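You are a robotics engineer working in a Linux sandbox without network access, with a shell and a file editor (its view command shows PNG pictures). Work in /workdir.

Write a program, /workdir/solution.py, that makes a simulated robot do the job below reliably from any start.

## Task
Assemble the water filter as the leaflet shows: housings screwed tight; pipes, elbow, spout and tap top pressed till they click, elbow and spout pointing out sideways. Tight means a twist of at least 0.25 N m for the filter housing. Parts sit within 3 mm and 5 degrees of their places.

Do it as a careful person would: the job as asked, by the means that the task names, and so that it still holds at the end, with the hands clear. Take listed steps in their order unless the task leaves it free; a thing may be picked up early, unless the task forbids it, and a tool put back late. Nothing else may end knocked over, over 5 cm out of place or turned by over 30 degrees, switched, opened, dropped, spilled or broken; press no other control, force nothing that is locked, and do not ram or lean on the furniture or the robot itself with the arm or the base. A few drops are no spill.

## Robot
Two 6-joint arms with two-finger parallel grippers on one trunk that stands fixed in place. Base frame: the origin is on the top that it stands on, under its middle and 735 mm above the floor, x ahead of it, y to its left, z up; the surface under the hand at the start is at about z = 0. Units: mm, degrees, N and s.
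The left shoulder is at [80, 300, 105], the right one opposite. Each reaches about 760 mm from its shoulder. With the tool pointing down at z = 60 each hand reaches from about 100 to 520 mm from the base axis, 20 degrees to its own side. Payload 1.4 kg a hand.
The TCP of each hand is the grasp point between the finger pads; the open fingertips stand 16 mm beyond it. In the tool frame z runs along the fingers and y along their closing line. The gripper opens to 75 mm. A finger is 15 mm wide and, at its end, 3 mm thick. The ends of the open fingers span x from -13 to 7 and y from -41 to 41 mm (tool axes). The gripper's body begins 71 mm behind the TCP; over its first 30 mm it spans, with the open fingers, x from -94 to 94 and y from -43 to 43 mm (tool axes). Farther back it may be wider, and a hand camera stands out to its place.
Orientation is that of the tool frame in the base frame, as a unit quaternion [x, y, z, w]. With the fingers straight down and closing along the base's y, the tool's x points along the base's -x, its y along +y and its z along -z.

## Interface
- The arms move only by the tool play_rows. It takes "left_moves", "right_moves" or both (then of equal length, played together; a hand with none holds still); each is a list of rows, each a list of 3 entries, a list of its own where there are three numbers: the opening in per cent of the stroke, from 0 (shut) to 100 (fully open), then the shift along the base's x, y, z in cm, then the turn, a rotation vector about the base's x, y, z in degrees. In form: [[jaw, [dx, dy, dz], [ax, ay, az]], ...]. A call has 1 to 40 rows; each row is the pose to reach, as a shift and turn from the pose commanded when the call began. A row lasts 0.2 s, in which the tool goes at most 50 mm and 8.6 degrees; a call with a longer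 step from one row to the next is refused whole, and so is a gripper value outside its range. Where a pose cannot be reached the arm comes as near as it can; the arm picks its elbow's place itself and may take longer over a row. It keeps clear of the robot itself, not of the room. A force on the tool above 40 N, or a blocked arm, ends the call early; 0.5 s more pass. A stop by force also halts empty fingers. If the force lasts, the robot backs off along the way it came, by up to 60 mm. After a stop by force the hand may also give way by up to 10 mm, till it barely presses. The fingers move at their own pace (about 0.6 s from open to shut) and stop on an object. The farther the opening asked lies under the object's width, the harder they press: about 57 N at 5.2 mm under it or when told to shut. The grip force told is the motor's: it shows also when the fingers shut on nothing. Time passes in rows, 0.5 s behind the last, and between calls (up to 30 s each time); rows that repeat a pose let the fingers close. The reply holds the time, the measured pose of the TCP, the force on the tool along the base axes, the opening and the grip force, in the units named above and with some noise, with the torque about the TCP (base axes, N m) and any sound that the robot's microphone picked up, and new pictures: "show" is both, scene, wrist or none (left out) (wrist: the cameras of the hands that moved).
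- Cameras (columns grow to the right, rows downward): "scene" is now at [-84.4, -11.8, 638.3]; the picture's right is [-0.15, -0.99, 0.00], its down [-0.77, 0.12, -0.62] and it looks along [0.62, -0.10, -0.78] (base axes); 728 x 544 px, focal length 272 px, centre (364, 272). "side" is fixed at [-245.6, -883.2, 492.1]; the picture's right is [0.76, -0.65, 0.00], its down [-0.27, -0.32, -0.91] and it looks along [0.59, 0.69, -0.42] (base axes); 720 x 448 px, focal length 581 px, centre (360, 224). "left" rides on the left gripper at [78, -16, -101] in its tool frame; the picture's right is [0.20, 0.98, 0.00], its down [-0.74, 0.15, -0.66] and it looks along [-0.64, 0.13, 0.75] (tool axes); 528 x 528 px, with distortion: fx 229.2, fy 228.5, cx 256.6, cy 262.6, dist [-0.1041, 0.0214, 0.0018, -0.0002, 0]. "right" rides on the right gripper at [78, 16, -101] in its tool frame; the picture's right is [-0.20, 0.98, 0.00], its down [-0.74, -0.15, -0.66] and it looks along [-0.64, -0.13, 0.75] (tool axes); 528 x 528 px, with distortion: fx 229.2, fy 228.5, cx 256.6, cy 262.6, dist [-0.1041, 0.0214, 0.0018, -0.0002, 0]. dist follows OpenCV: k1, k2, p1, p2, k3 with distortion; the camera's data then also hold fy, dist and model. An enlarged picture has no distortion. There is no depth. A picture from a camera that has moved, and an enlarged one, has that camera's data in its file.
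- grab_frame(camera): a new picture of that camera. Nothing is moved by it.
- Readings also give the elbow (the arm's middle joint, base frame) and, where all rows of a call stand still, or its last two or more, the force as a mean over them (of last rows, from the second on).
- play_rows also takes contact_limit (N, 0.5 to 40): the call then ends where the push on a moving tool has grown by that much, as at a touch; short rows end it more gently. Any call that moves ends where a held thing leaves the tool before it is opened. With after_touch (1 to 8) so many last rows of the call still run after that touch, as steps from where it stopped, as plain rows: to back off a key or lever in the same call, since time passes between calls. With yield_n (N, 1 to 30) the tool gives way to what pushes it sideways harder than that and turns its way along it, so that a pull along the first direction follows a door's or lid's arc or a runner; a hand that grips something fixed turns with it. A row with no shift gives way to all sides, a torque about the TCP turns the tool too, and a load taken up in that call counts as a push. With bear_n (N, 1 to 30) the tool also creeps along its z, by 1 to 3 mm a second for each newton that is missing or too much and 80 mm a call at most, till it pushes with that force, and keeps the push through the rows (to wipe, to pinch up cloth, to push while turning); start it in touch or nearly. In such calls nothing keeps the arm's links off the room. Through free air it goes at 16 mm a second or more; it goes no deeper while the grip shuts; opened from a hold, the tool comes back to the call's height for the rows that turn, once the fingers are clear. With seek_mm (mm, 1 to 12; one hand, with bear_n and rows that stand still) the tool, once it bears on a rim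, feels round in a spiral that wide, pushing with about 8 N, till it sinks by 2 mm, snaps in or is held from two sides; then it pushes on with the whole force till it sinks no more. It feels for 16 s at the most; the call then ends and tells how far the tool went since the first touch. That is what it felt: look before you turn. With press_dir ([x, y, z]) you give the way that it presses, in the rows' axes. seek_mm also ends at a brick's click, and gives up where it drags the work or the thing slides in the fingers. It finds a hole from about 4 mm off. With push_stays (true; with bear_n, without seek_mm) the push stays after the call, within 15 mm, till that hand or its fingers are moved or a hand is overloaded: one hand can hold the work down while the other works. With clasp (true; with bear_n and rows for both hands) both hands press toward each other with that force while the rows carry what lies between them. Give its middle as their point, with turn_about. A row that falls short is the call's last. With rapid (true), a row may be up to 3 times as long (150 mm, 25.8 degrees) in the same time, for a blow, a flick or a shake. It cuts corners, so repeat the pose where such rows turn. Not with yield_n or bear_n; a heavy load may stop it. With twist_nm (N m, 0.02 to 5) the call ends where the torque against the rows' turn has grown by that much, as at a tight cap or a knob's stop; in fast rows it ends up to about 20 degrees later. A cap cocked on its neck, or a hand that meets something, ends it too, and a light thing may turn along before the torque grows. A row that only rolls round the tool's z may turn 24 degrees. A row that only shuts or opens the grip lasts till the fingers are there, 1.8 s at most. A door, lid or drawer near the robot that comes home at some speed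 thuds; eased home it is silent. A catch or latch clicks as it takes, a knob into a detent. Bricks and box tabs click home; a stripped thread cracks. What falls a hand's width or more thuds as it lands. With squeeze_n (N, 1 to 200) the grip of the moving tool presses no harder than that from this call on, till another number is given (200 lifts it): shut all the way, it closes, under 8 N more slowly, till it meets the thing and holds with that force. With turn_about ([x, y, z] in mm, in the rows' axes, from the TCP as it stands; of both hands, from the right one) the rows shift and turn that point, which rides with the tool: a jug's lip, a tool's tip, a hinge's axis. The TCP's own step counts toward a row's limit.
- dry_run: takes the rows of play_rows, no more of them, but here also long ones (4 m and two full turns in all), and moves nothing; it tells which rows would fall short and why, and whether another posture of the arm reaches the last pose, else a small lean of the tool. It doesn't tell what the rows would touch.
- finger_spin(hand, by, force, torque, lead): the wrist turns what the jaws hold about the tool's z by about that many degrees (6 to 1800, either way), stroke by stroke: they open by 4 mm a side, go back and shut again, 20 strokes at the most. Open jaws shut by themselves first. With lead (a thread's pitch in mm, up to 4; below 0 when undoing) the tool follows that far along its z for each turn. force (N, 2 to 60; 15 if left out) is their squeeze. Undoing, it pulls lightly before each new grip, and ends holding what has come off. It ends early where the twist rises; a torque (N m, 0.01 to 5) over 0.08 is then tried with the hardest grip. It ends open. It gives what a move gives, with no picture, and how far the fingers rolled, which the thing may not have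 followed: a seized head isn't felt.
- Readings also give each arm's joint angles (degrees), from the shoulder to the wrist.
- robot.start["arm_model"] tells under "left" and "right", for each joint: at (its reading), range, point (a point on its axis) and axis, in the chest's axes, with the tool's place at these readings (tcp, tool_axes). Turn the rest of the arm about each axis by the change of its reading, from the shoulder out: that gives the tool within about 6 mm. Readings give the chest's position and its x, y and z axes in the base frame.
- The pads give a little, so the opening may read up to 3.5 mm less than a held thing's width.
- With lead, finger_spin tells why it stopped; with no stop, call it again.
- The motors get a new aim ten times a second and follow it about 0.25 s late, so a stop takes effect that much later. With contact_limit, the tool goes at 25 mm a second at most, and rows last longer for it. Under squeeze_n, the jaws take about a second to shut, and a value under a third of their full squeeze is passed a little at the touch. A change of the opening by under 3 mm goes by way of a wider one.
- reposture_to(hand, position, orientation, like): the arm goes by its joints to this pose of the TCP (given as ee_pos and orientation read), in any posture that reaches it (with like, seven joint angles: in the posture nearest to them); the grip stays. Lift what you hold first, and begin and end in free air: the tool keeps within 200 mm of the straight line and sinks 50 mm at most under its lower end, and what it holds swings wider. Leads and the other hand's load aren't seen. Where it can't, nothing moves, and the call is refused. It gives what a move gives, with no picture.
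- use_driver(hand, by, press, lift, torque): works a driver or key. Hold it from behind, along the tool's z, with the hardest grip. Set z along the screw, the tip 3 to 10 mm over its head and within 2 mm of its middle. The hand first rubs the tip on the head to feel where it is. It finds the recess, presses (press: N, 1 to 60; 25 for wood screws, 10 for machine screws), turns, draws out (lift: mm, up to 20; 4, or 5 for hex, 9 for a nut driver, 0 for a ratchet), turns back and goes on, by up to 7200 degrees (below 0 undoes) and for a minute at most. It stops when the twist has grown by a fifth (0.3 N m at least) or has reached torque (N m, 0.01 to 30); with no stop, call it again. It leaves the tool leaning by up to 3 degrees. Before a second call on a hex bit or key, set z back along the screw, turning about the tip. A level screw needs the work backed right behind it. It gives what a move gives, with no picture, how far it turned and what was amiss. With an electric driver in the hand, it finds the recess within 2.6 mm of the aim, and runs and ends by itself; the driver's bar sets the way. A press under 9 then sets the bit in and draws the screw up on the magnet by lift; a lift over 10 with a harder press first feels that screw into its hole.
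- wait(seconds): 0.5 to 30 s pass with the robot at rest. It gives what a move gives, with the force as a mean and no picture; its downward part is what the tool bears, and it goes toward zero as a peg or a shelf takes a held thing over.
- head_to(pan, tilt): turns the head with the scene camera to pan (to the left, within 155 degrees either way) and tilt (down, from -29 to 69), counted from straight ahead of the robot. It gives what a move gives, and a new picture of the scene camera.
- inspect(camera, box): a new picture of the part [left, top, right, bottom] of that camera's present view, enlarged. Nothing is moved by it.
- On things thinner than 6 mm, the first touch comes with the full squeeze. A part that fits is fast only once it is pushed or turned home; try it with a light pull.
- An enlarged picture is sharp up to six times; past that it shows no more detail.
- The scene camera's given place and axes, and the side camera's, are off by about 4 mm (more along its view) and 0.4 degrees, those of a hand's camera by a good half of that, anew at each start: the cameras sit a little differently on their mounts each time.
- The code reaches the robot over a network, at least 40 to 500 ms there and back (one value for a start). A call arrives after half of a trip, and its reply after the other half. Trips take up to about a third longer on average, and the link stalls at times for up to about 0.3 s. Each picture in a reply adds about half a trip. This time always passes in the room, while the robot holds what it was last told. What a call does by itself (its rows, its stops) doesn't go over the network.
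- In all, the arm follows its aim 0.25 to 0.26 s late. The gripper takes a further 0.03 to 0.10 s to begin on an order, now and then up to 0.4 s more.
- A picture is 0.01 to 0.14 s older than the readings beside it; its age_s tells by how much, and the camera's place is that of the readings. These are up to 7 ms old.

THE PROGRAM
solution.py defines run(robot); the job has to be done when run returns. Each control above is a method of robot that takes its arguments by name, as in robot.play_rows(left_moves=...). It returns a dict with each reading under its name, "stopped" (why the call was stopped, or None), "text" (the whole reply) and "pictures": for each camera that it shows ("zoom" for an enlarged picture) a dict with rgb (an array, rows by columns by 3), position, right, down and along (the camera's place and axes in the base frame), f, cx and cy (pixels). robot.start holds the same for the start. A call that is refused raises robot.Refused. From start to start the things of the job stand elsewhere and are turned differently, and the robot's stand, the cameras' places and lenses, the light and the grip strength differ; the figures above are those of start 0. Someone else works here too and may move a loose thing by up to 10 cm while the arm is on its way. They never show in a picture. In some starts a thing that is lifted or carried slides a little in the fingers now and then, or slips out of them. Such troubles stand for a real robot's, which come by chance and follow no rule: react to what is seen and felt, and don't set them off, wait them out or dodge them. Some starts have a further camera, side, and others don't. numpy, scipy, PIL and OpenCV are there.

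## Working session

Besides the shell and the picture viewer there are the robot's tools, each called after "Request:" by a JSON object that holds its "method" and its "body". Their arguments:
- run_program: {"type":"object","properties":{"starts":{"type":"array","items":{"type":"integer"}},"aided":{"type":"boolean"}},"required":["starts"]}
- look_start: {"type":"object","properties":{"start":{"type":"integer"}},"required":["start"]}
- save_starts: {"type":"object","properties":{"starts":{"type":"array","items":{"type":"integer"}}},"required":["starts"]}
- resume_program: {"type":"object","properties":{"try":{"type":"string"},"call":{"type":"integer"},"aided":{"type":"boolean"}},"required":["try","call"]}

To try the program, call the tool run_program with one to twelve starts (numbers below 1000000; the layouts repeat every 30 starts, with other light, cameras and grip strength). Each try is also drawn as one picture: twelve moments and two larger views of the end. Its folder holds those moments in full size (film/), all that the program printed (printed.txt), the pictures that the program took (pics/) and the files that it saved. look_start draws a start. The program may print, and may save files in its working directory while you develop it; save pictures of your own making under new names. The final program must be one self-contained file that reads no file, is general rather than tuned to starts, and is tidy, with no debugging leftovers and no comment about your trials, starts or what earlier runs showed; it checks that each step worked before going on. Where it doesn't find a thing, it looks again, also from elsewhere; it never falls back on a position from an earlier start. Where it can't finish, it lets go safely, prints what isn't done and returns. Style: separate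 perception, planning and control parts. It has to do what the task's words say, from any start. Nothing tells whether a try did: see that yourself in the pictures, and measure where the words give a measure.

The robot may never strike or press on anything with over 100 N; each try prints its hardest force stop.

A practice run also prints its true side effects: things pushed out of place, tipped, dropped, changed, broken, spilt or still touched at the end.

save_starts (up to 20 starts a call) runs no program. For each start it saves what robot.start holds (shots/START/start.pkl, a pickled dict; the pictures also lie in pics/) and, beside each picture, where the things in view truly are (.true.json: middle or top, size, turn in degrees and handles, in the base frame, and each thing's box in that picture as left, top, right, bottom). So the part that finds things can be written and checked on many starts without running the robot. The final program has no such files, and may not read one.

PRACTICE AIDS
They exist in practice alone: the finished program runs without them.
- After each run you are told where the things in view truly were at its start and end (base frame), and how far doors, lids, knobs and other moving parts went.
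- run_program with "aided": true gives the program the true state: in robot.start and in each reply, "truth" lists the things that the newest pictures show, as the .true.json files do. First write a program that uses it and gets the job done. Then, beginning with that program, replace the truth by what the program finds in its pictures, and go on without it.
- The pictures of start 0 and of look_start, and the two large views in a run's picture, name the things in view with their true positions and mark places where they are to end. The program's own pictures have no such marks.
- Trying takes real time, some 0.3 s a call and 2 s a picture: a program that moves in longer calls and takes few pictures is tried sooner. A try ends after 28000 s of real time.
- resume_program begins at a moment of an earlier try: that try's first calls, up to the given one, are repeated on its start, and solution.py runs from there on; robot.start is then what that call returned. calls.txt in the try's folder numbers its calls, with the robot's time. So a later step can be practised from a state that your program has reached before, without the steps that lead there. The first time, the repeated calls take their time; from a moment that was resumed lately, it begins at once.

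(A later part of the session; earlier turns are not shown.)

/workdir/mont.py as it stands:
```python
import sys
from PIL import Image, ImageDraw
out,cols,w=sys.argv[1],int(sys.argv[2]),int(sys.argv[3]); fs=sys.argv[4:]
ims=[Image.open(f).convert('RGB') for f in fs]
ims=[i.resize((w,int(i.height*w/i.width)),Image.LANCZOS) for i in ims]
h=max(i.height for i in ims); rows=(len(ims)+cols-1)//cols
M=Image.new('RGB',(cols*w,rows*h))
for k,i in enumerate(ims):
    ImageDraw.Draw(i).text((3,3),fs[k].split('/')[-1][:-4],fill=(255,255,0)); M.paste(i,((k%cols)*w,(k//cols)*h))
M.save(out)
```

View /workdir/v/m.png

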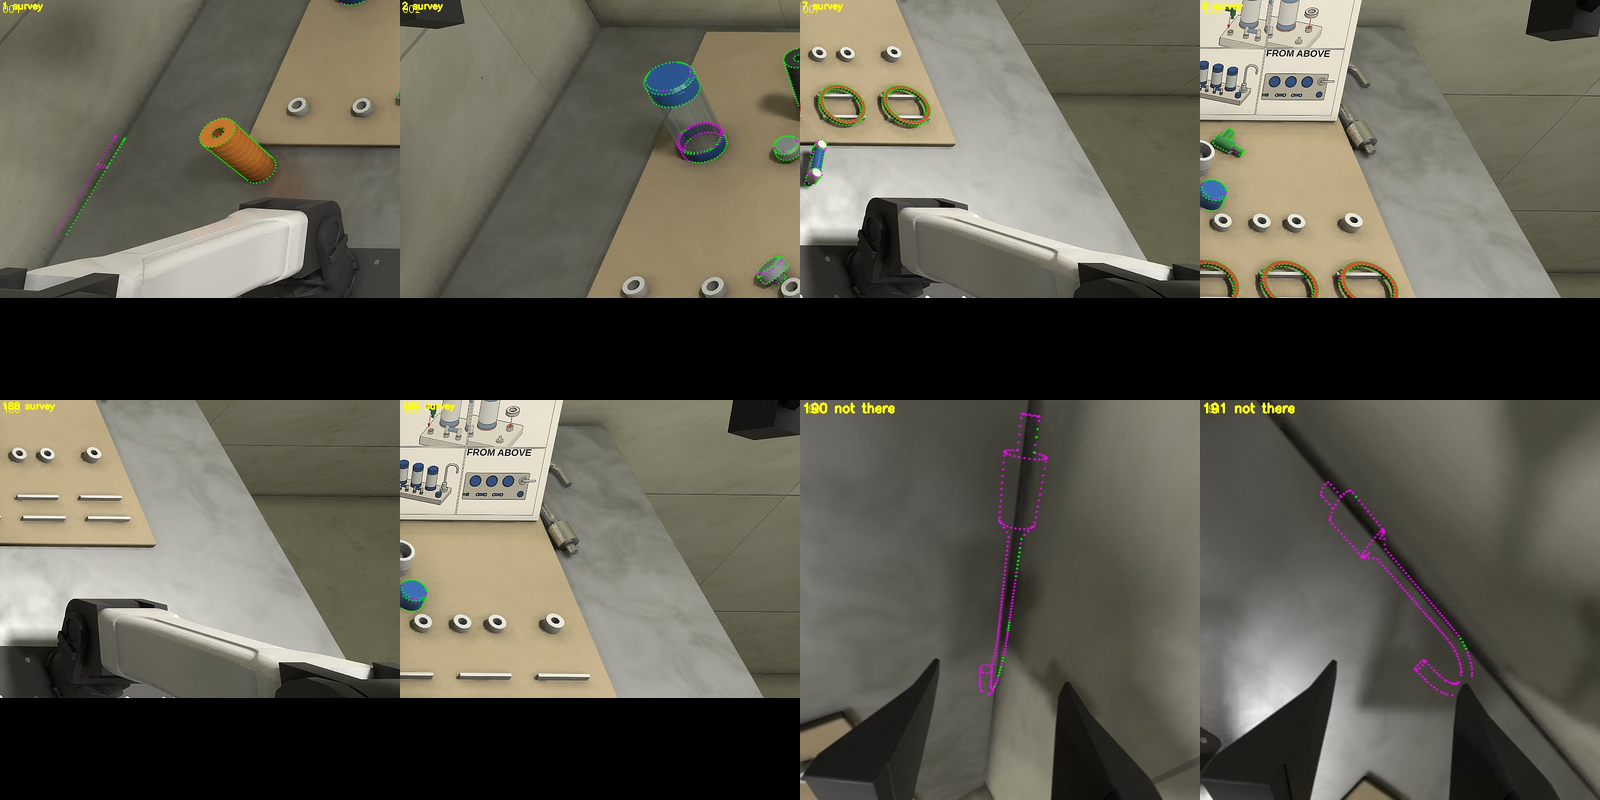

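```bash
cd /workdir; sed -n '/^STEP 17/,$p' runs/021_start27/log.txt | grep -vE "glide|  sight " | cut -c1-170 | head -60; echo; sed -n '/^STEP 17/,$p' runs/021_start20/log.txt | grep -vE "glide|  sight |push|head cost|hand costs" | cut -c1-150 | head -50
```

```text
STEP 17 tap top [call 929 t 1797 cpu 147 mem 470]
  leg right 9.22 stop tilt 7 > 8 w 32.00 at [208.8 -349.5 10.5] [call 929 t 1797 cpu 148 mem 470]
   look prior 0.79 105.09 ((0.79 105.75))
   examined tap top (1.44) moved [0.64 -2.67 0.61] 0.66
   gripped 30.60 of 32.00
   held 0.76 [-0.71 -0.36 -0.18] [-0.70 0.45 0.17] #280
  onward 8.10 stop [190.0 0.92 0.00] [0.00 0.00 1.00]
   held 0.65 [-0.16 -0.06 0.31] [0.06 0.05 0.40] #281
  leg right 24.62 stop tilt 37 > 47 w 32.00 at [190.1 0.57 11.0] [call 945 t 1831 cpu 160 mem 470]
   look prior 0.76 90.58 ((0.78 95.59))
   examined tap top (1.38) moved [-2.29 0.64 -0.61] 0.29
   gripped 30.90 of 32.00
   held 0.81 [0.80 -0.34 1.69] [2.53 -0.87 1.74] #283
  onward 8.35 stop [295.0 45.9 12.0] [0.00 0.00 1.00]
   held 0.70 [-1.06 -0.09 -0.43] [0.41 -0.62 0.34] #284
  leg right 9.46 stop tilt 7 > 8 w 32.00 at [293.9 45.7 23.0] [call 961 t 1881 cpu 165 mem 470]
   look prior 0.67 79.42 ((0.69 82.37))
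   examined tap top (1.23) moved [-1.23 -0.19 -2.09] 0.66
  leg right 23.91 stop tilt 38 > 47 w 32.00 at [292.7 45.5 20.9] [call 963 t 1885 cpu 170 mem 470]
   look prior 0.86 105.82 ((0.84 103.67))
   examined tap top (1.56) moved [1.44 1.72 -1.40] 4.14
   gripped 30.80 of 32.00
   held 0.66 [0.25 -0.54 0.03] [3.64 -6.38 1.76] #287
  onward 22.55 stop [442.3 -5.13 27.7] [0.88 0.44 0.18]
   held 0.64 [-0.33 -0.23 0.11] [-0.35 -0.20 -0.14] #288
  leg right 14.58 stop tilt 25 > 49 w 32.00 at [433.9 1.89 27.9] [call 980 t 1948 cpu 188 mem 470]
   look prior 0.56 42.88 ((0.55 41.87))
   examined tap top (1.01) moved [-2.24 16.9 -5.93] 6.21
   gripped 30.90 of 32.00
   slipped? (0.38 0.38 0.32 0.32 0.26 0.26 0.26 0.26)
   held 0.38 [-1.31 -0.52 -0.13] [0.12 0.91 0.11] #290
  onward 9.18 stop [195.5 -8.61 15.9] [-1.00 -0.00 0.00]
   held 0.47 [-0.03 -0.05 -0.07] [0.08 -0.39 -0.28] #291
  leg right 11.40 stop tilt 33 > 49 w 32.00 at [191.0 1.39 15.9] [call 996 t 1983 cpu 194 mem 470]
   TEXT 997 (the right forearm leant on something, up to 5 N)
   look prior 0.77 64.84 ((0.79 67.24) (0.79 67.20))
   examined tap top (1.40) moved [-4.06 -4.79 -1.59] 1.04
  leg right 13.56 stop tilt 37 > 38 w 32.00 at [186.9 -3.40 14.3] [call 998 t 1987 cpu 196 mem 470]
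   look prior 0.72 65.91 ((0.72 67.31))
   examined tap top (1.30) moved [-2.49 5.47 1.02] 1.40
  leg right 15.08 stop tilt 29 > 8 w 32.00 at [184.4 2.07 15.3] [call 1000 t 1993 cpu 198 mem 470]
   look prior 0.81 88.61 ((0.81 88.99))
   examined tap top (1.47) moved [3.15 0.38 -3.61] 0.58
  leg right 12.99 stop tilt 20 > 15 w 32.00 at [187.6 2.45 11.7] [call 1002 t 1999 cpu 200 mem 470]
   look prior 0.74 75.05 ((0.71 79.03) (0.51 34.27))
   examined tap top (1.34) moved [-1.89 -0.58 1.33] 0.33
   gripped 30.40 of 32.00
   held 0.52 [-1.20 -0.58 0.78] [0.55 2.05 1.48] #296
  onward 9.83 stop [330.5 -23.6 27.9] [-1.00 -0.00 0.00]
   held 0.48 [0.02 -0.17 -0.27] [-0.23 0.16 -0.82] #297
  leg right 10.73 stop tilt 40 > 38 w 32.00 at [324.5 -14.7 27.9] [call 1016 t 2025 cpu 206 mem 470]
   look prior 0.76 74.09 ((0.76 73.75))
   examined tap top (1.39) moved [-1.65 0.49 -0.15] 0.90
   gripped 30.80 of 32.00
   held 0.48 [-0.52 -0.83 1.99] [1.52 4.93 1.20] #299
  onward 17.36 stop [255.5 -454.6 15.9] [-1.00 -0.00 0.00]
   slipped? (0.43 0.43 0.42 0.42)
   held 0.43 [-0.11 0.39 -1.94] [-0.86 -6.65 -0.74] #300
  leg right 10.69 stop tilt 15 > 15 w 32.00 at [264.1 -447.7 15.9] [call 1031 t 2058 cpu 214 mem 470]
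   look prior 0.65 53.97 ((0.72 63.97))

STEP 17 tap top [call 789 t 1623 cpu 138 mem 467]
  leg right 1.38 final tilt 0 > 0 w 32.00 at [478.4 -242.7 22.5] [call 789 t 1623 cpu 138 mem 467]
   look prior 0.71 86.96 ((0.71 87.13))
   examined tap top (1.29) moved [0.36 -0.24 -1.79] 1.08
   gripped 30.80 of 32.00
   held 0.73 [-2.01 0.57 0.90] [0.34 0.12 -0.16] #236
  onward 0.00 final [306.6 -234.5 49.7] [-0.00 -0.00 1.00]
   held 0.69 [0.38 -0.14 -0.17] [0.05 0.34 0.04] #237
  at [-1.30 0.10 26.8]
   held 0.72 [0.16 -0.10 -0.20] [-0.08 -0.05 0.06] #239
  at [0.81 0.89 20.3]
  entered [-1.19 -0.51 8.79] of 13.90
   TEXT 802 (the right forearm leant on something, up to 4 N)
  down [-1.51 0.82 3.78]
   TEXT 803 (the right forearm leant on something, up to 8 N)
   TEXT 804 (the right forearm leant on something, up to 11 N)
   TEXT 805 (the right forearm leant on something, up to 15 N)
   TEXT 806 (the right forearm leant on something, up to 19 N)
   TEXT 807 (the right forearm leant on something, up to 23 N)
   TEXT 808 (the right forearm leant on something, up to 23 N)
   held 0.72 [-0.64 0.03 -0.29] [0.13 -0.19 -0.02] #241
  at [-0.39 -0.77 18.5]
   aligned 0.63 102.00 [-0.92 -0.01 1.22] [-0.15 -0.11 -0.18]
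   TWICE tap t 0.70 0.38 along -1.23 [0.80 -0.06 0.94] [-0.05 -0.12 -0.21] #243
  entered [-0.61 -0.48 9.25] of 13.90
   TEXT 817 (the right forearm leant on something, up to 5 N)
  down [-0.99 0.69 6.07]
   TEXT 818 (the right forearm leant on something, up to 8 N)
   TEXT 819 (the right forearm leant on something, up to 12 N)
   TEXT 820 (the right forearm leant on something, up to 16 N)
   TEXT 821 (the right forearm leant on something, up to 19 N)
   TEXT 822 (the right forearm leant on something, up to 22 N)
   TEXT 823 (the right forearm leant on something, up to 23 N)
   TEXT 824 (the right forearm leant on something, up to 4 N)
   held 0.70 [-0.12 -0.40 0.72] [-0.07 0.15 0.22] #244
  at [-1.15 -1.13 17.2]
   aligned 0.69 104.70 [-1.02 1.01 1.17] [0.11 -0.08 -0.29]
   TWICE tap t 0.69 0.42 along -0.80 [0.53 0.08 0.60] [0.18 -0.10 -0.55] #246
  entered [-0.29 -0.40 8.79] of 13.90
   TEXT 832 (the right forearm leant on something, up to 7 N)
  down [-0.73 0.80 6.28]
   TEXT 833 (the right forearm leant on something, up to 7 N)
   TEXT 834 (the right forearm leant on something, up to 11 N)
   TEXT 835 (the right forearm leant on something, up to 15 N)
   TEXT 836 (the right forearm leant on something, up to 20 N)
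   TEXT 837 (the right forearm leant on something, up to 23 N)
   TEXT 838 (the right forearm leant on something, up to 24 N)
   held 0.71 [-0.70 -0.09 0.53] [0.05 -0.12 0.04] #247
  at [-2.54 0.00 17.4]
  entered [-1.65 -0.31 11.1] of 13.90
```

```bash
cd /workdir; for f in runs/02[01]_start*/log.txt runs/019_start*/log.txt; do grep -H -E "TEXT|blocked" $f | sed -E 's/runs\/([0-9]+)_start([0-9]+)\/log.txt: */\1_\2 /' | cut -c1-130 | awk '{k=$1 $5 $6 $7; n[k]++; if(n[k]==1) print}'; done | head -50; sed -n '802,803p' runs/021_start20/calls.txt | cut -c1-300; cat src/devlog.py | head -60; cat exp/why.py | head -30
```

```text
020_0 TEXT 106 (heard: snap)
020_0 TEXT 114 (left hand out of reach, approached as far as the arm can: row 14 (row 14: the arm would meet the robot's body; sho
020_1 TEXT 202 (heard: snap)
020_10 TEXT 202 (heard: snap)
020_10 TEXT 204 (left hand out of reach, approached as far as the arm can: row 1 (row 1: the arm can't take that pose from this po
020_11 TEXT 314 (heard: thud)
020_13 TEXT 89 (heard: snap)
020_16 TEXT 145 (heard: snap)
020_17 TEXT 165 (the left forearm leant on something, up to 41 N hardest press of base, trunk or arm so far: 36 N stopped in row 2
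020_17 TEXT 166 (hardest press of base, trunk or arm so far: 36 N)
020_17 TROUBLE the left arm was stopped: stopped in row 24 (left hand): the arm was blocked (forearm on something outside); the co
020_17 TEXT 195 (heard: snap hardest press of base, trunk or arm so far: 36 N)
020_18 TEXT 132 (heard: snap)
020_3 TEXT 185 (heard: snap)
020_7 TEXT 183 (heard: snap)
021_20 TEXT 219 (left hand out of reach, approached as far as the arm can: row 25 (row 25: the arm would meet the robot's body; sh
021_20 TEXT 354 (stopped in row 3 (left hand): the torque grew by the amount asked; the commanded pose is now the measured one)
021_20 TEXT 605 (heard: snap)
021_20 TEXT 802 (the right forearm leant on something, up to 4 N)
021_21 TEXT 451 (stopped in row 4 (right hand): the torque grew by the amount asked; the commanded pose is now the measured one)
021_21 TEXT 542 (stopped in row 5 (right hand): the torque grew by the amount asked; the commanded pose is now the measured one)
021_21 TEXT 653 (heard: snap)
021_22 TEXT 314 (stopped in row 4 (left hand): the torque grew by the amount asked; the commanded pose is now the measured one)
021_22 TEXT 406 (stopped in row 3 (left hand): the torque grew by the amount asked; the commanded pose is now the measured one)
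021_22 TEXT 569 (heard: snap)
021_22 TEXT 645 (heard: pop)
021_23 TEXT 301 (stopped in row 4 (left hand): the torque grew by the amount asked; the commanded pose is now the measured one)
021_23 TEXT 392 (stopped in row 5 (left hand): the torque grew by the amount asked; the commanded pose is now the measured one)
021_23 TEXT 517 (heard: snap)
021_24 TEXT 288 (stopped in row 4 (left hand): the torque grew by the amount asked; the commanded pose is now the measured one)
021_24 TEXT 493 (left hand out of reach, approached as far as the arm can: row 39 (row 39: the arm would meet the robot's body; sh
021_24 TEXT 544 (heard: snap)
021_24 TEXT 581 (heard: pop)
021_25 TEXT 435 (stopped in row 4 (left hand): the torque grew by the amount asked; the commanded pose is now the measured one)
021_25 TEXT 550 (heard: snap)
021_26 TEXT 368 (stopped in row 3 (left hand): the torque grew by the amount asked; the commanded pose is now the measured one)
021_26 TEXT 578 (heard: snap)
021_26 TEXT 683 (heard: pop)
021_27 TEXT 19 (left hand out of reach, approached as far as the arm can: row 19 (row 19: the arm would meet the robot's body; sho
021_27 TEXT 333 (stopped in row 3 (left hand): the torque grew by the amount asked; the commanded pose is now the measured one)
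021_27 TEXT 429 (stopped in row 4 (left hand): the torque grew by the amount asked; the commanded pose is now the measured one)
021_27 TEXT 548 (heard: snap)
021_27 TEXT 634 (heard: thud)
021_27 TEXT 997 (the right forearm leant on something, up to 5 N)
021_28 TEXT 397 (stopped in row 4 (left hand): the torque grew by the amount asked; the commanded pose is now the measured one)
021_28 TEXT 588 (stopped in row 3 (right hand): the torque grew by the amount asked; the commanded pose is now the measured one)
021_28 TEXT 613 (heard: snap)
021_28 TEXT 664 (heard: pop)
021_29 TEXT 390 (stopped in row 3 (left hand): the torque grew by the amount asked; the commanded pose is now the measured one)
021_29 TEXT 759 (stopped in row 4 (right hand): the torque grew by the amount asked; the commanded pose is now the measured one)
802 1651.0 s play_rows
803 1652.2 s play_rows
import numpy as np, cv2, time, os, pickle, resource
from PIL import Image
_F=[None,0,None]
def fmt(a):
    if isinstance(a,np.ndarray): return '['+' '.join(f'{v:.2f}' if abs(v)<10 else f'{v:.1f}' for v in a.ravel())+']'
    if isinstance(a,(float,np.floating)): return f'{a:.2f}'
    if isinstance(a,(list,tuple)): return '('+' '.join(fmt(x) for x in a)+')'
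    return str(a)
def log(*a):
    if _F[0] is None: _F[0]=open('log.txt','w')
    print(*[fmt(x) for x in a],file=_F[0],flush=True)
def show(name,view,outlines):
    _F[1]+=1
    im=view.rgb.copy()
    for o in outlines:
        k=view.f[0]/o.view.f[0]
        for p,v in zip(o.pixels,o.support()):
            cv2.circle(im,tuple(np.round(((p+.5)*k-.5)*8).astype(int).tolist()),7,(0,255,0) if v>.4 else (255,0,255),-1,cv2.LINE_AA,3)
    cv2.putText(im,f'{_F[1]} {name}',(3,16),0,.55,(255,255,0),2)
    os.makedirs('dbg',exist_ok=True); Image.fromarray(im).save(f'dbg/{_F[1]:03d}.jpg',quality=85)
    return f'#{_F[1]}'
class Tap:
    def __init__(self,robot,calls=0):
        self._r=robot; self.calls=calls; self.start=robot.start; self.Refused=robot.Refused; self.time=0.; self.deadline=1e9; self.truth=None; _F[2]=self
    def __getattr__(self,name):
        f=getattr(self._r,name)
        def call(**kw):
            if self.time>self.deadline and name=='inspect': raise TimeoutError()
            self.calls+=1
            r=f(**kw); self.time=r.get('time',self.time); self.truth=r.get('truth')
            if name not in('inspect','grab_frame','head_to'):
                extra=[l[:230] for l in r['text'].split('\n') if l.strip() and not l.startswith(('left_','right_','chest','head ','time','left joints allow','right joints allow','stops so far'))]
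                if extra: log('   TEXT',self.calls,extra)
            return r
        return call
def now():
    t=_F[2]
    return f'[call {t.calls} t {t.time:.0f} cpu {time.process_time():.0f} mem {resource.getrusage(0).ru_maxrss//1024}]' if t else ''
def _named(g):
    out={}
    for k,v in g.items():
        if isinstance(v,type) and v.__module__==g['View'].__module__ or type(v).__name__ in('Kind','Shape','Block','Rods','Obstacles') or k=='PARKED': out[k]=v
    return out
def checkpoint(job,g):
    if _F[2] is None: return
    ids={id(v):k for k,v in _named(g).items()}; ids[id(_F[2])]='robot'
    class P(pickle.Pickler):
        def persistent_id(s,o): return ids.get(id(o),'none' if type(o) is dict and o is getattr(job.eyes.head,'_made',None) else None)
    os.makedirs('ck',exist_ok=True)
    with open(f'ck/{_F[2].calls}.pkl','wb') as f: P(f).dump(job)
def restore(path,g,robot):
    names=_named(g); names['robot']=robot; names['none']={}
    class U(pickle.Unpickler):
        def persistent_load(s,k): return names[k]
    return U(open(path,'rb')).load()
from ck import *
import glob
def at(run,step):
    for l in open(f'/workdir/runs/{run}/log.txt'):
        if l.startswith(f'STEP {step} '): call=l.split('[call ')[1].split()[0]
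    job=load(f'{run}/ck/{call}.pkl')
    for a in job.arms.values(): a.q=PARKED
    return job
def full(o):
    while not o.checked.all(): o.check(np.zeros(len(o.grasps)),400)
    return np.nonzero(o.cost<NEVER)[0]
def tilts(o,ok):
    if not len(ok): return ''
    t=angle_between(o.tool(ok)[:,:3,2],-EZ)/DEG
    return f'tilt {t.min():.0f}..{t.max():.0f} mincost {o.cost[ok].min():.1f}'
if __name__=='__main__':
    job=at(sys.argv[1],int(sys.argv[2])); W=job.world; kind,place=STEPS[int(sys.argv[2])]
    print('base',W.base[:3,3],math.atan2(W.base[1,0],W.base[0,0])/DEG,'place',(W.base@place)[:3,3],'yb',W.board[1,3])
    for p in W.loose(kind):
        print('part',p.middle,'up',p.T[2,:3]); R=Router(W,job.arms,p,W.base@place); print(route(R))
        for h in HANDS:
            for n,o in (('first',R.first[h]),('last',R.last[h])):
                ok=full(o); print('  ',h,n,len(o.cost),len(ok),tilts(o,ok))
```

```bash
cd /workdir; sed -n '88,330p' src/s60_grasps.py
```

```text
def reach_cost(margin):
    """From the room that the joints have left."""
    return np.where(margin > 2.5 * DEG, 2.5 * ramp(margin, 14 * DEG, 2.5 * DEG) ** 2, NEVER)


class Surroundings:
    """What one arm, and the part that it holds, must keep clear of. slack eases the margins, in mm and in degrees.
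    more: further solids."""

    def __init__(self, world, arms, hand, without=(), slack=0.0, more=()):
        self.hand, self.arm, self.world, self.slack = hand, arms[hand].kinematics(), world, np.array([slack, min(slack, 3.0)])
        neighbour = arm_solid(other(hand), arms[other(hand)].q)
        self.all = Obstacles(world.obstacles(without).solids + [neighbour, *more])
        self.body = Obstacles(s.grown(-4.0) if isinstance(s, Rods) else s for s in ROBOT_SOLIDS + [neighbour])
        self.floors, self.things = Obstacles(world.floors), Obstacles(s for s in self.all.solids if s not in world.floors)
        self.strays = Obstacles(world.fixed + [part.solid() for part in world.loose() if part not in without])
        self.tall = Obstacles(part.solid() for part in world.standing(without)
                              if part.kind is HOUSING or (part.kind in CARTRIDGES and part.place is None))

    def eased(self, millimetres, degrees):
        twin = copy.copy(self)
        twin.slack = self.slack + (millimetres, degrees)
        return twin

    def solve(self, tools):
        q, margin = self.arm.solve(tools)
        return q, margin + self.slack[1] * DEG

    def shunned_cost(self, tools):
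        cost = np.zeros(len(tools))
        for T in self.world.shunned:
            alike = np.einsum("nij,ij->n", tools[:, :3, :3], T[:3, :3]) > 1.0 + 2.0 * math.cos(25 * DEG)
            cost += 5.0 * (alike & (norm(tools[:, :3, 3] - T[:3, 3]) < 25.0))
        return cost

    def hand_gaps(self, tools, opening):
        points, radii = apply(tools, hand_points(self.hand, opening)), HAND[:, 3] + HAND[:, 5]
        gaps = np.minimum(self.things.gaps(points, radii), self.floors.gaps(points + BRUSH[:, None] * EZ, radii))
        return np.minimum(gaps, self.body.gaps(points, HAND[:, 3] + SELF_MARGINS)).min(-1) + self.slack[0]

    def above_floor(self, tool, opening):
        """A pose of the tool, raised if need be till the hand no more than touches the table, and whether it was."""
        gap = self.floors.gaps(apply(tool, hand_points(self.hand, opening)), HAND[:, 3]).min()
        return lifted(tool, np.clip(-0.5 - gap, 0.0, 8.0) * EZ), gap < 1.0

    def arm_gaps(self, q):
        """The room round the arm, and between the hand and the arm's own upper link."""
        frames = self.arm.frames(q)
        points = arm_points(frames)
        gaps = np.minimum(self.all.gaps(points, ARM[:, 4]), self.body.gaps(points, ARM[:, 4] + 15.0)).min(-1)
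        own = apply(inverse(frames[1]) @ frames[6], hand_points(self.hand, 50.0)[HAND_SAMPLE])
        return np.minimum(gaps, UPPER_ARM.gaps(own, (HAND[:, 3] + SELF_MARGINS)[HAND_SAMPLE]).min(-1)) + 2.0 * self.slack[0]

    def blind_cost(self, tools, points):
        """For tall things that stand between the hand's camera and points."""
        eyes = apply(tools, CAMERA_AT[self.hand])
        sight = eyes[:, None] + np.linspace(0.0, 0.85, 8)[:, None] * (points - eyes)[:, None]
        return 4.0 * ramp(self.tall.gaps(sight).min(-1), 14.0, -4.0)


UPPER_ARM = Obstacles([Rods.of([rod(-25, 264, 28, ANY)])])


class Options:
    """The ways in which one hand can take or leave a part at one station. A candidate is a grasp with a pose of
    the part. Its cost is hopeful until it has been checked against the surroundings.
    rise: the way out of the station. leeway: how far above the station the part may be let go."""

    def __init__(self, around, kind, grasps, station, poses, ids, extra=0.0, rise=LIFT * EZ, seated=False, leeway=0.0):
        self.around, self.kind, self.grasps, self.station, self.rise, self.seated = around, kind, grasps, station, rise, seated
        tools = station @ poses @ grasps.T[ids]
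        q, margin = around.solve(tools)
        stretch = ramp(norm(tools[:, :2, 3] - ARM_FOOT[around.hand][:2]), 380.0, 700.0)
        cost = reach_cost(margin) + extra + 2.0 * stretch + around.shunned_cost(tools)
        self.kept = np.nonzero(cost < NEVER)[0]
        self.poses, self.ids, self.q, self.cost = poses, ids[self.kept], q[self.kept].astype(np.float32), cost[self.kept]
        self.checked, self.leeway = np.zeros(len(self.ids), bool), leeway

    def part_pose(self, k):
        return self.station @ self.poses[self.kept[k]]

    def tool(self, k):
        return self.part_pose(k) @ self.grasps.T[self.ids[k]]

    def by_grasp(self):
        costs = np.full(len(self.grasps), NEVER, np.float32)
        np.minimum.at(costs, self.ids, self.cost)
        return costs

    def best_for(self, grasp):
        return int(np.where(self.ids == grasp, self.cost, np.inf).argmin())

    def check(self, other_costs, count=60):
        """Checks the most promising candidates: the hand open on its way in, and shut while it raises the part."""
        total = np.where(self.checked, np.inf, self.cost + other_costs[self.ids])
        some = np.argsort(total)[:count]
        some = some[~self.checked[some]]
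        self.checked[some] = True
        around, tools, grasps = self.around, self.tool(some), self.grasps.subset(self.ids[some])
        rises = self.rise * np.linspace(0.0, 1.0, 2 + int(norm(self.rise) / 30))[1:, None]
        keys = np.stack([lifted(tools, self.leeway * EZ) @ shift(z=-grasps.back * share) for share in (0.0, 0.4, 1.0)]
                        + [lifted(tools, rise) for rise in rises])
        q, margin = around.solve(keys)
        margin = np.where(np.abs(q - q[0]).max((0, 2)) < 70 * DEG, margin, 0.0)
        self.cost[some] += np.maximum(reach_cost(margin[[2, -1]].min(0) + 1.0 * DEG) - reach_cost(margin[0]), 0.0)
        fine = self.cost[some] < NEVER
        some, keys, q, width = some[fine], keys[:, fine], q[:, fine], grasps.width[fine]
        shut = np.r_[keys[:1], keys[3:]]
        gaps = np.minimum(around.hand_gaps(keys[:3], opening_for(width)).min(0), around.hand_gaps(shut, width).min(0))
        gaps = np.minimum(gaps, around.arm_gaps(q[[0, 2, -1]]).min(0) - 5.0)
        hulls = apply(self.part_pose(some), self.kind.hull) + np.r_[np.zeros((1, 3)), rises[:1] / 2, rises][:, None, None]
        carried = (around.strays if self.seated else around.all).gaps(hulls, far=5.0)
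        scraped = (np.minimum(carried[0], 0.0) - carried[1:]).max((0, 2)) > 2.0
        self.cost[some] += np.where((gaps < -0.5) | scraped, NEVER, 2.5 * ramp(gaps, 5.0, -0.5) ** 2)
        self.cost[some] += around.blind_cost(keys[0], self.part_pose(some)[:, :3, 3])


def every_way(kind, grasps, spins=SPINS):
    """All pairs of a grasp and a move that leaves the part looking the same."""
    equals = kind.equals(spins)
    return np.repeat(equals, len(grasps), 0), np.tile(np.arange(len(grasps)), len(equals))


def floor_gaps(hand, tools, width):
    """How far the open hand stays above z = 0."""
    heights = (hand_points(hand, opening_for(width)) @ tools[:, 2, :3, None])[..., 0] + tools[:, 2, 3:]
    return (heights + BRUSH - HAND[:, 3] - HAND[:, 5]).min(1)


def set_on_floor(kind, T):
    return lifted(T, -apply(T, kind.corners)[..., 2].min(-1)[..., None] * EZ)


@functools.lru_cache(maxsize=None)
def resting_poses(kind):
    return [set_on_floor(kind, rest @ pose(position=-kind.shape.middle)) for rest in kind.rests]


def floor_ways(kind, hand, grasps, rest, leaving):
    """The ways to take a part that rests on z = 0, or to leave it there; it may then be let go leaning
    by half the angle that would tip it over. Returns the part's poses, the grasps and extra costs."""
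    equals, ids = every_way(kind, grasps, 12 if abs(rest[2, 2]) < 0.9 else SPINS)
    poses = rest @ equals
    tools = poses @ grasps.T[ids]
    likely = (tools[:, 2, 2] < -0.1) & (np.abs(tools[:, 2, 1]) < 0.55)
    poses, ids, tools = poses[likely], ids[likely], tools[likely]
    extra = np.where(floor_gaps(hand, tools, grasps.width[ids]) > 0.0, 0.0, NEVER)
    skin = apply(rest, kind.shape.skin)
    feet, heading = skin[skin[:, 2] < 1.2] - skin.mean(0), unit(tools[:, :3, 2] * (1, 1, 0) + 1e-9 * EX)
    tipping = np.arctan2((feet @ -heading.T).max(0), skin[:, 2].mean())
    for lean in np.array([5.0, 11.0, 18.0, 26.0, 34.0]) * DEG if leaving else ():
        some = np.nonzero((extra == NEVER) & (lean < 0.55 * tipping))[0]
        if len(some):
            tilts = pose(Rotation.from_rotvec(np.cross(heading[some], -EZ) * lean).as_matrix())
            leaning = set_on_floor(kind, tilts @ poses[some])
            fine = floor_gaps(hand, leaning @ grasps.T[ids[some]], grasps.width[ids[some]]) > 1.0
            poses[some[fine]], extra[some[fine]] = leaning[fine], 0.5 + 3.0 * lean / tipping[some[fine]]
    fine = extra < NEVER
    return poses[fine], ids[fine], extra[fine]


def free_spots(world, radius, without):
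    """Level places with room round them, spread over the reach of both arms."""
    x, y = np.meshgrid(np.arange(130.0, 520.0, 15.0), world.board[1, 3] + np.arange(-570.0, 571.0, 15.0))
    cells = np.stack([x.ravel(), y.ravel(), np.zeros(x.size)], 1)
    cells[:, 2] = world.floor(cells)
    level = (world.floor(cells[:, None] + radius * circle(np.eye(3), 12)) == cells[:, 2:]).all(1)
    cells = cells[level & (np.abs(cells[:, 1] - world.board[1, 3]) < TABLE_HALF_WIDTH - radius - 30.0)]
    things = Obstacles(solid for solid in world.obstacles(without).solids if solid not in world.floors)
    room = things.gaps(cells + 6.0 * EZ, radius, far=45.0)
    headroom = things.gaps(cells + 110.0 * EZ, far=130.0)
    spots = []
    for aim in ((330, 0), (210, 0), (430, 0), (320, 140), (320, -140), (340, 320), (340, -320), (260, 480), (260, -480)):
        score = np.where(room > 8.0, room + 0.4 * headroom, -NEVER) - 0.5 * norm(cells[:, :2] - aim)
        if len(score) and score.max() > -40.0 and all(norm(cells[score.argmax()] - spot) > 45.0 for spot in spots):
            spots.append(cells[score.argmax()])
    return spots


def seating_cost(hand, kind, tools, place):
    """Seating is easier where the camera looks down on the place, but past a long part, and the hand pushes straight."""
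    camera, axis = apply(tools, CAMERA_AT[hand]) - place[:3, 3], place[:3, 2]
    blind = ramp(unit(camera) @ axis, 0.55, 0.1) + 1.5 * ramp(norm(np.cross(camera, axis)), 65.0, 25.0) * (kind.shape.reach > 45.0)
    return 3.0 * blind + (1.0 + tools[:, :3, 2] @ axis) * (3.0 if kind.finish == "click" else 1.0)


def overhang_cost(hand, kind, grasps, slack):
    """Fingertips that reach down beside a pin would land on the rim of its hole."""
    tips = apply(grasps.T, hand_points(hand, grasps.width)[:, FINGERTIPS])[..., 2] - HAND[FINGERTIPS, 3]
    room = tips.min(1) + kind.leeway - kind.entry
    return np.where(room > 1.0 - 0.7 * slack, 1.5 * ramp(room, 4.0, 1.0), NEVER) * kind.pinned


class Leg:
    """One carry: a hand takes the part by a grasp and leaves it at a station."""

    def __init__(self, grasp, take, leave, cost, final):
        self.hand, self.cost, self.final, self.slack = leave.around.hand, cost, final, leave.around.slack[0]
        self.T, self.width, self.back = leave.grasps.T[grasp], leave.grasps.width[grasp], leave.grasps.back[grasp]
        k = leave.best_for(grasp)
        self.target, self.rise, self.seated = leave.part_pose(k), leave.rise, leave.seated
        if take is not None:
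            self.source, self.lift = take.part_pose(take.best_for(grasp)), take.rise


class Router:
    """Finds the cheapest route for a part: straight to its place, or by way of stops at which it is taken anew.
    Without a place, any stop is the goal. holding: (hand, grasp, width, back) if the part is in a hand."""

    def __init__(self, world, arms, part, place, holding=None, ignoring=(), favour=None, slack=0.0):
        self.world, self.part, self.kind, self.place = world, part, part.kind, place
        self.around = {hand: Surroundings(world, arms, hand, [part, *ignoring], slack) for hand in HANDS}
        self.grasps = {hand: grasps_of(part.kind, hand) for hand in HANDS}
        self.first, self.last, self.stops, self.start = {}, {}, [], {}
        if holding:
            self.grasps[holding[0]] = self.grasps[holding[0]].plus(*holding[1:])
        for hand, grasps in self.grasps.items():
            self.start[hand] = np.full(len(grasps), NEVER, np.float32)
            if holding:
                self.start[hand][-1] = 0.0 if hand == holding[0] else NEVER
            else:
                self.first[hand] = self.first_options(hand, favour)
            if place is not None:
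                self.last[hand] = self.seat_options(hand, place)

    def first_options(self, hand, favour):
        """favour: (hand, joints) from which the part has already been looked at."""
        kind, grasps, T = self.kind, self.grasps[hand], self.part.T
        poses, ids = every_way(kind, grasps)
        likely = (T[2, :3] @ (poses[:, :3, :3] @ grasps.T[ids, :3, 2:3]))[:, 0] < 0.3
        socketed = T[2, 2] > 0.9 and (self.world.base_solids()[0].distance(T[None, :3, 3])[0] < 12.0
                                      or self.world.socket_under(self.part) is not None)
        options = Options(self.around[hand].eased(1.0, 0.0), kind, grasps, T, poses[likely], ids[likely], seated=socketed,
                          rise=max(LIFT, socketed * kind.hover) * EZ)
        if favour:
            options.cost += 2.5 * (ramp(np.abs(options.q - favour[1]).max(1), 0.15, 0.7) if hand == favour[0] else 1.0)
        return options

    def seat_options(self, hand, place):
        kind, grasps, around = self.kind, self.grasps[hand], self.around[hand]
        poses, ids = every_way(kind, grasps)
        extra = seating_cost(hand, kind, place @ poses @ grasps.T[ids], place) + overhang_cost(hand, kind, grasps, around.slack[0])[ids]
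        return Options(around, kind, grasps, place, poses, ids, extra, kind.hover * place[:3, 2], True, kind.leeway)
```

```bash
cd /workdir; grep -n "def link_frames" -B22 -A22 src/s10_geometry.py; ls runs/021_start20/pics | tail -30 | tr '\n' ' '; grep -h "leant" runs/*/log.txt | wc -l; grep -l "leant" runs/*/log.txt
```

```text
107-    x = unit(x)
108-    return np.stack([x, np.cross(z, x), z], 1)
109-
110-
111-# ======================================================================================
112-# KINEMATICS: joints are (yaw, shoulder, elbow, pitch, swing, roll) in radians.
113-# ======================================================================================
114-
115-HANDS = ("left", "right")
116-ARM_FOOT = {"left": np.array([60.0, 300.0, 0.0]), "right": np.array([60.0, -300.0, 0.0])}
117-LINKS = [(20.0, 0.0, 105.0), (0.0, 0.0, 264.0), (-60.0, 0.0, 245.0), (0.0, 0.0, 74.0), (0.0, 0.0, 0.0)]
118-WRIST_TO_TCP = np.array([44.0, 0.0, 166.3])
119-LINK_MASSES = [(1, (0, 0, 132), 1.3), (2, (-50, 0, 130), 1.0), (3, (0, 0, 50), 0.45), (4, (0, 0, 10), 0.4), (5, (0, 0, 80), 0.7)]
120-JOINT_AXES = (2, 1, 1, 1, 0, 2)
121-JOINT_LOW = np.array([-145.0, -88.0, 2.0, -88.0, -88.0, -118.0]) * DEG
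122-JOINT_HIGH = np.array([145.0, 118.0, 175.0, 88.0, 88.0, 118.0]) * DEG
123-
124-
125-def other(hand):
126-    return "left" if hand == "right" else "right"
127-
128-
129:def link_frames(hand, q):
130-    """The frames behind each of the six joints, and the tool frame."""
131-    q = np.asarray(q, float)
132-    frames = [pose(position=ARM_FOOT[hand]) @ turn(2, q[..., 0])]
133-    for k in range(1, 6):
134-        frames.append(frames[-1] @ (pose(position=LINKS[k - 1]) @ turn(JOINT_AXES[k], q[..., k])))
135-    return frames + [frames[-1] @ pose(position=WRIST_TO_TCP)]
136-
137-
138-def forward(hand, q):
139-    return link_frames(hand, q)[-1]
140-
141-
142-def solve_joints(hand, T, offsets=0.0):
143-    """Joints for tool poses, and how far they stay from their limits (below 0: out of reach).
144-    offsets: by how much the joints truly stand beyond their readings."""
145-    R = T[..., :3, :3]
146-    wrist = T[..., :3, 3] - R @ WRIST_TO_TCP - ARM_FOOT[hand]
147-    yaw = np.arctan2(wrist[..., 1], wrist[..., 0])
148-    M = turn(2, -yaw)[..., :3, :3] @ R
149-    pitch = np.arctan2(M[..., 0, 2], M[..., 2, 2])
150-    swing = np.arcsin(np.clip(-M[..., 1, 2], -1.0, 1.0))
151-    roll = np.arctan2(M[..., 1, 0], M[..., 1, 1])
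946_zoom.json 946_zoom.png 947_zoom.json 947_zoom.png 948_zoom.json 948_zoom.png 949_zoom.json 949_zoom.png 950_zoom.json 950_zoom.png 951_zoom.json 951_zoom.png 952_zoom.json 952_zoom.png 954_zoom.json 954_zoom.png 961_zoom.json 961_zoom.png 966_zoom.json 966_zoom.png 968_zoom.json 968_zoom.png 970_zoom.json 970_zoom.png 980_zoom.json 980_zoom.png 981_zoom.json 981_zoom.png 982_zoom.json 982_zoom.png 53
runs/019_start17/log.txt
runs/020_start17/log.txt
runs/021_start20/log.txt
runs/021_start27/log.txt
runs/021_start47/log.txt
```

```bash
cd /workdir; sed -n '/^STEP 17/,$p' runs/021_start20/log.txt | grep -E "#2[4-9][0-9]|TROUBLE|leg|onward" | cut -c1-110 | tail -32; grep -n "leant" -B6 -A3 runs/021_start47/log.txt | cut -c1-200 | head -40;  grep -n "leant" -B4 runs/019_start17/log.txt | cut -c1-200 | head -20; grep -n "leant" -B4 runs/020_start17/log.txt | cut -c1-200 | head -20
```

```text
  leg right 1.38 final tilt 0 > 0 w 32.00 at [478.4 -242.7 22.5] [call 789 t 1623 cpu 138 mem 467]
  onward 0.00 final [306.6 -234.5 49.7] [-0.00 -0.00 1.00]
   sight 0.67 chi 5 [0.51 -0.69 0.16] [0.09 0.01 -0.09] #240
   held 0.72 [-0.64 0.03 -0.29] [0.13 -0.19 -0.02] #241
   sight 0.63 chi 1 [-0.18 0.57 0.38] [0.05 0.03 0.02] #242
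   TWICE tap t 0.70 0.38 along -1.23 [0.80 -0.06 0.94] [-0.05 -0.12 -0.21] #243
   held 0.70 [-0.12 -0.40 0.72] [-0.07 0.15 0.22] #244
   sight 0.64 chi 0 [0.01 0.33 0.03] [0.00 0.03 0.06] #245
   TWICE tap t 0.69 0.42 along -0.80 [0.53 0.08 0.60] [0.18 -0.10 -0.55] #246
   held 0.71 [-0.70 -0.09 0.53] [0.05 -0.12 0.04] #247
   sight 0.62 chi 0 [0.14 -0.37 -0.11] [0.00 0.02 -0.07] #248
   held 0.69 [-0.03 0.09 0.38] [0.11 -0.26 -0.05] #249
   sight 0.64 chi 1 [-0.28 0.30 0.14] [0.07 -0.03 0.10] #250
   held 0.72 [-0.14 0.14 0.05] [-0.03 -0.01 -0.08] #251
   sight 0.65 chi 0 [0.13 -0.14 0.16] [0.01 -0.01 -0.04] #252
   held 0.70 [-0.37 -0.12 -0.08] [-0.03 0.02 0.07] #253
   sight 0.67 chi 0 [-0.02 0.25 -0.00] [-0.00 0.01 0.05] #254
 TROUBLE the tap top does not go in [call 880 t 1765 cpu 143 mem 467]
   tiles #255
   held 0.49 [0.93 0.32 2.07] [0.31 -0.74 1.15] #263
  onward 7.00 stop [175.0 4.88 0.00] [0.00 0.00 1.00]
   held 0.67 [-0.51 0.00 3.57] [-0.09 -0.43 -0.01] #264
  leg right 1.25 final tilt 15 > 15 w 32.00 at [173.3 5.33 11.0] [call 901 t 1790 cpu 145 mem 467]
   sight 0.77 chi 0 [-0.02 0.02 0.00] [0.28 0.24 -0.00] #265
   held 0.77 [-0.13 0.37 0.16] [0.63 -0.43 -1.73] #266
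  onward 0.11 final [306.3 -235.0 49.9] [0.00 0.00 1.00]
   held 0.53 [-0.17 0.12 0.59] [0.08 0.21 -0.01] #267
   sight 0.72 chi 3 [1.65 -1.68 -0.10] [-0.03 -0.12 -0.28] #268
   held 0.52 [-0.08 -0.43 -0.53] [-0.17 0.19 0.17] #269
   sight 0.66 chi 1 [0.08 0.17 0.44] [0.10 -0.06 -0.01] #270
17-  search [388.0 38.9 26.1] missing (trim ring) #23 [call 50 t 136 cpu 35 mem 327]
18-   look prior 0.09 -35.47 ()
19-   not there False #24
20-   look prior 0.04 -58.28 ()
21-   not there False #25
22-   examined trim ring (0.00 0.00) moved [0.00 0.00 0.00] 0.00
23:   TEXT 55 (the left forearm leant on something, up to 12 N stopped in row 8 (left hand): the arm was blocked (forearm on something outside); the commanded pose is now the measured one)
24- TROUBLE the left arm was stopped: stopped in row 8 (left hand): the arm was blocked (forearm on something outside); the commanded pose is now the measured one [call 56 t 153 cpu 36 mem 327]
25-STEP 0 seal ring [call 56 t 153 cpu 36 mem 327]
26-  leg right 2.62 final tilt 0 > 1 w 59.00 at [273.0 -416.1 22.0] [call 58 t 160 cpu 37 mem 327]
--
846-   examined spout (1.29) moved [0.27 -1.10 -0.69] 6.70
847-   glide [-0.37 -0.37 -0.38] dq [-0.09 0.10 0.04 0.01 -0.11 -0.08]
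848-   glide [-0.45 0.27 2.36] dq [-0.09 -0.46 0.06 -0.42 -0.19 -0.16]
849-   gripped 23.70 of 24.00
850-   held 0.61 [0.57 0.12 0.90] [-0.05 0.95 1.42] #290
851-  onward 12.71 final [123.6 -152.2 42.6] [-0.01 -0.01 1.00]
852:   TEXT 901 (the right upper arm leant on something, up to 14 N)
853-   slipped? (0.14 0.16 0.08 0.11 0.06 0.09 0.05 0.09)
854-   held 0.16 [0.76 -0.77 -4.50] [0.91 7.72 1.40] #291
855- TROUBLE the spout is not to be seen in the fingers [call 902 t 1886 cpu 197 mem 468]
856:   TEXT 907 (the right upper arm leant on something, up to 4 N)
857- TROUBLE the base is not to be seen [call 917 t 1897 cpu 198 mem 468]
858-   held 0.60 [0.26 -0.38 -1.00] [-3.65 -0.50 2.12] #292
859-  onward 19.15 final [123.6 -152.2 42.6] [-0.01 -0.01 1.00]
860:   TEXT 919 (the right upper arm leant on something, up to 10 N)
861-   slipped? (0.13 0.10 0.09 0.09 0.41 0.39 0.40 0.22)
862-   held 0.41 [0.53 0.28 -0.64] [-2.47 20.8 -0.61] #293
863-   sight 0.10 chi 4 [-2.21 0.55 -1.00] [-0.04 0.33 0.19] #294
--
878-   examined spout (1.21) moved [2.28 -1.17 0.03] 3.22
879-   glide [-0.34 0.87 -0.40] dq [0.02 -0.02 0.05 -0.15 0.15 0.18]
880-   glide [0.29 -0.37 0.77] dq [-0.04 -0.32 0.43 0.63 -0.16 0.03]
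881-   gripped 23.70 of 24.00
882-   held 0.53 [-0.71 0.06 -0.77] [-0.33 1.84 1.72] #307
883-  onward 24.21 stop [122.3 -132.3 42.2] [-0.02 0.01 1.00]
884:   TEXT 952 (the right upper arm leant on something, up to 9 N)
885-   slipped? (0.09 0.08 0.03 0.04 0.15 0.12 0.18 0.11)
886-   held 0.18 [-1.02 -6.24 7.06] [-0.14 23.0 3.97] #308
887- TROUBLE the spout is not to be seen in the fingers [call 954 t 1965 cpu 209 mem 468]
291-survey (hous[395,175,74]0.55 hous[537,62,73]0.52 elbo[376,-462,18]0.81 link[418,-684,17]0.71 link[180,-256,17]0.65 tap[436,-262,22]0.68 spou[299,-252,21]0.45 trim[702,-144,35]0.60 top[613,410,11]0
292-   slipped? (0.12 0.12 0.06 0.06 0.00 -0.01 -0.00 0.08)
293-   held 0.12 [5.79 -0.01 2.14] [-0.08 -0.46 0.11] #125
294-  onward 7.00 stop [145.0 71.6 0.00] [0.00 0.00 1.00]
295:   TEXT 285 (the left forearm leant on something, up to 10 N)
--
298-   glide [-2.69 -3.65 21.2] dq [0.71 -1.81 -2.36 -2.93 -3.03 0.94]
299-   drift [-0.71 1.81 2.36 -2.93 -3.03 0.94] [-0.60 1.70 1.92 -2.81 -2.99 0.89]
300-   glide [-7.33 -9.01 25.8] dq [0.25 -2.00 -2.53 -2.75 -4.97 1.43]
301-  leg left 18.36 stop tilt 38 > 53 w 32.00 at [613.2 409.7 11.3] [call 292 t 593 cpu 123 mem 328]
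302:   TEXT 293 (the left forearm leant on something, up to 28 N stopped in row 6 (left hand): the arm was blocked (forearm on something outside); the commanded pose is now the measured one)
--
895-   glide [-4.38 -0.92 2.06] dq [-0.58 -0.43 -0.06 -0.46 -0.21 -0.37]
896-   gripped 23.40 of 24.00
897-   held 0.59 [0.55 0.34 2.17] [-0.26 1.30 1.57] #386
898-  onward 3.16 final [122.4 -159.6 42.2] [-0.02 -0.00 1.00]
899:   TEXT 1069 (the right upper arm leant on something, up to 5 N heard: thud stopped in row 20 (right hand): the held thing left the tool; the commanded pose is now the measured one)
116-   sight 0.66 chi 2 [-0.07 0.44 0.14] [-0.12 0.01 0.03] #73
117-  at [0.44 -0.20 18.5]
118-   head cost 0.71
119-   hand costs [0.00 0.00 0.00 0.00]
120:   TEXT 165 (the left forearm leant on something, up to 41 N hardest press of base, trunk or arm so far: 36 N stopped in row 24 (left hand): the arm was blocked (forearm on something outside); the
```

```bash
cd /workdir; d=runs/021_start20/dbg; python3 mont.py v/m.png 3 520 $d/243.jpg $d/246.jpg runs/021_start20/film/10_*.png
```

```text
(no output)
```

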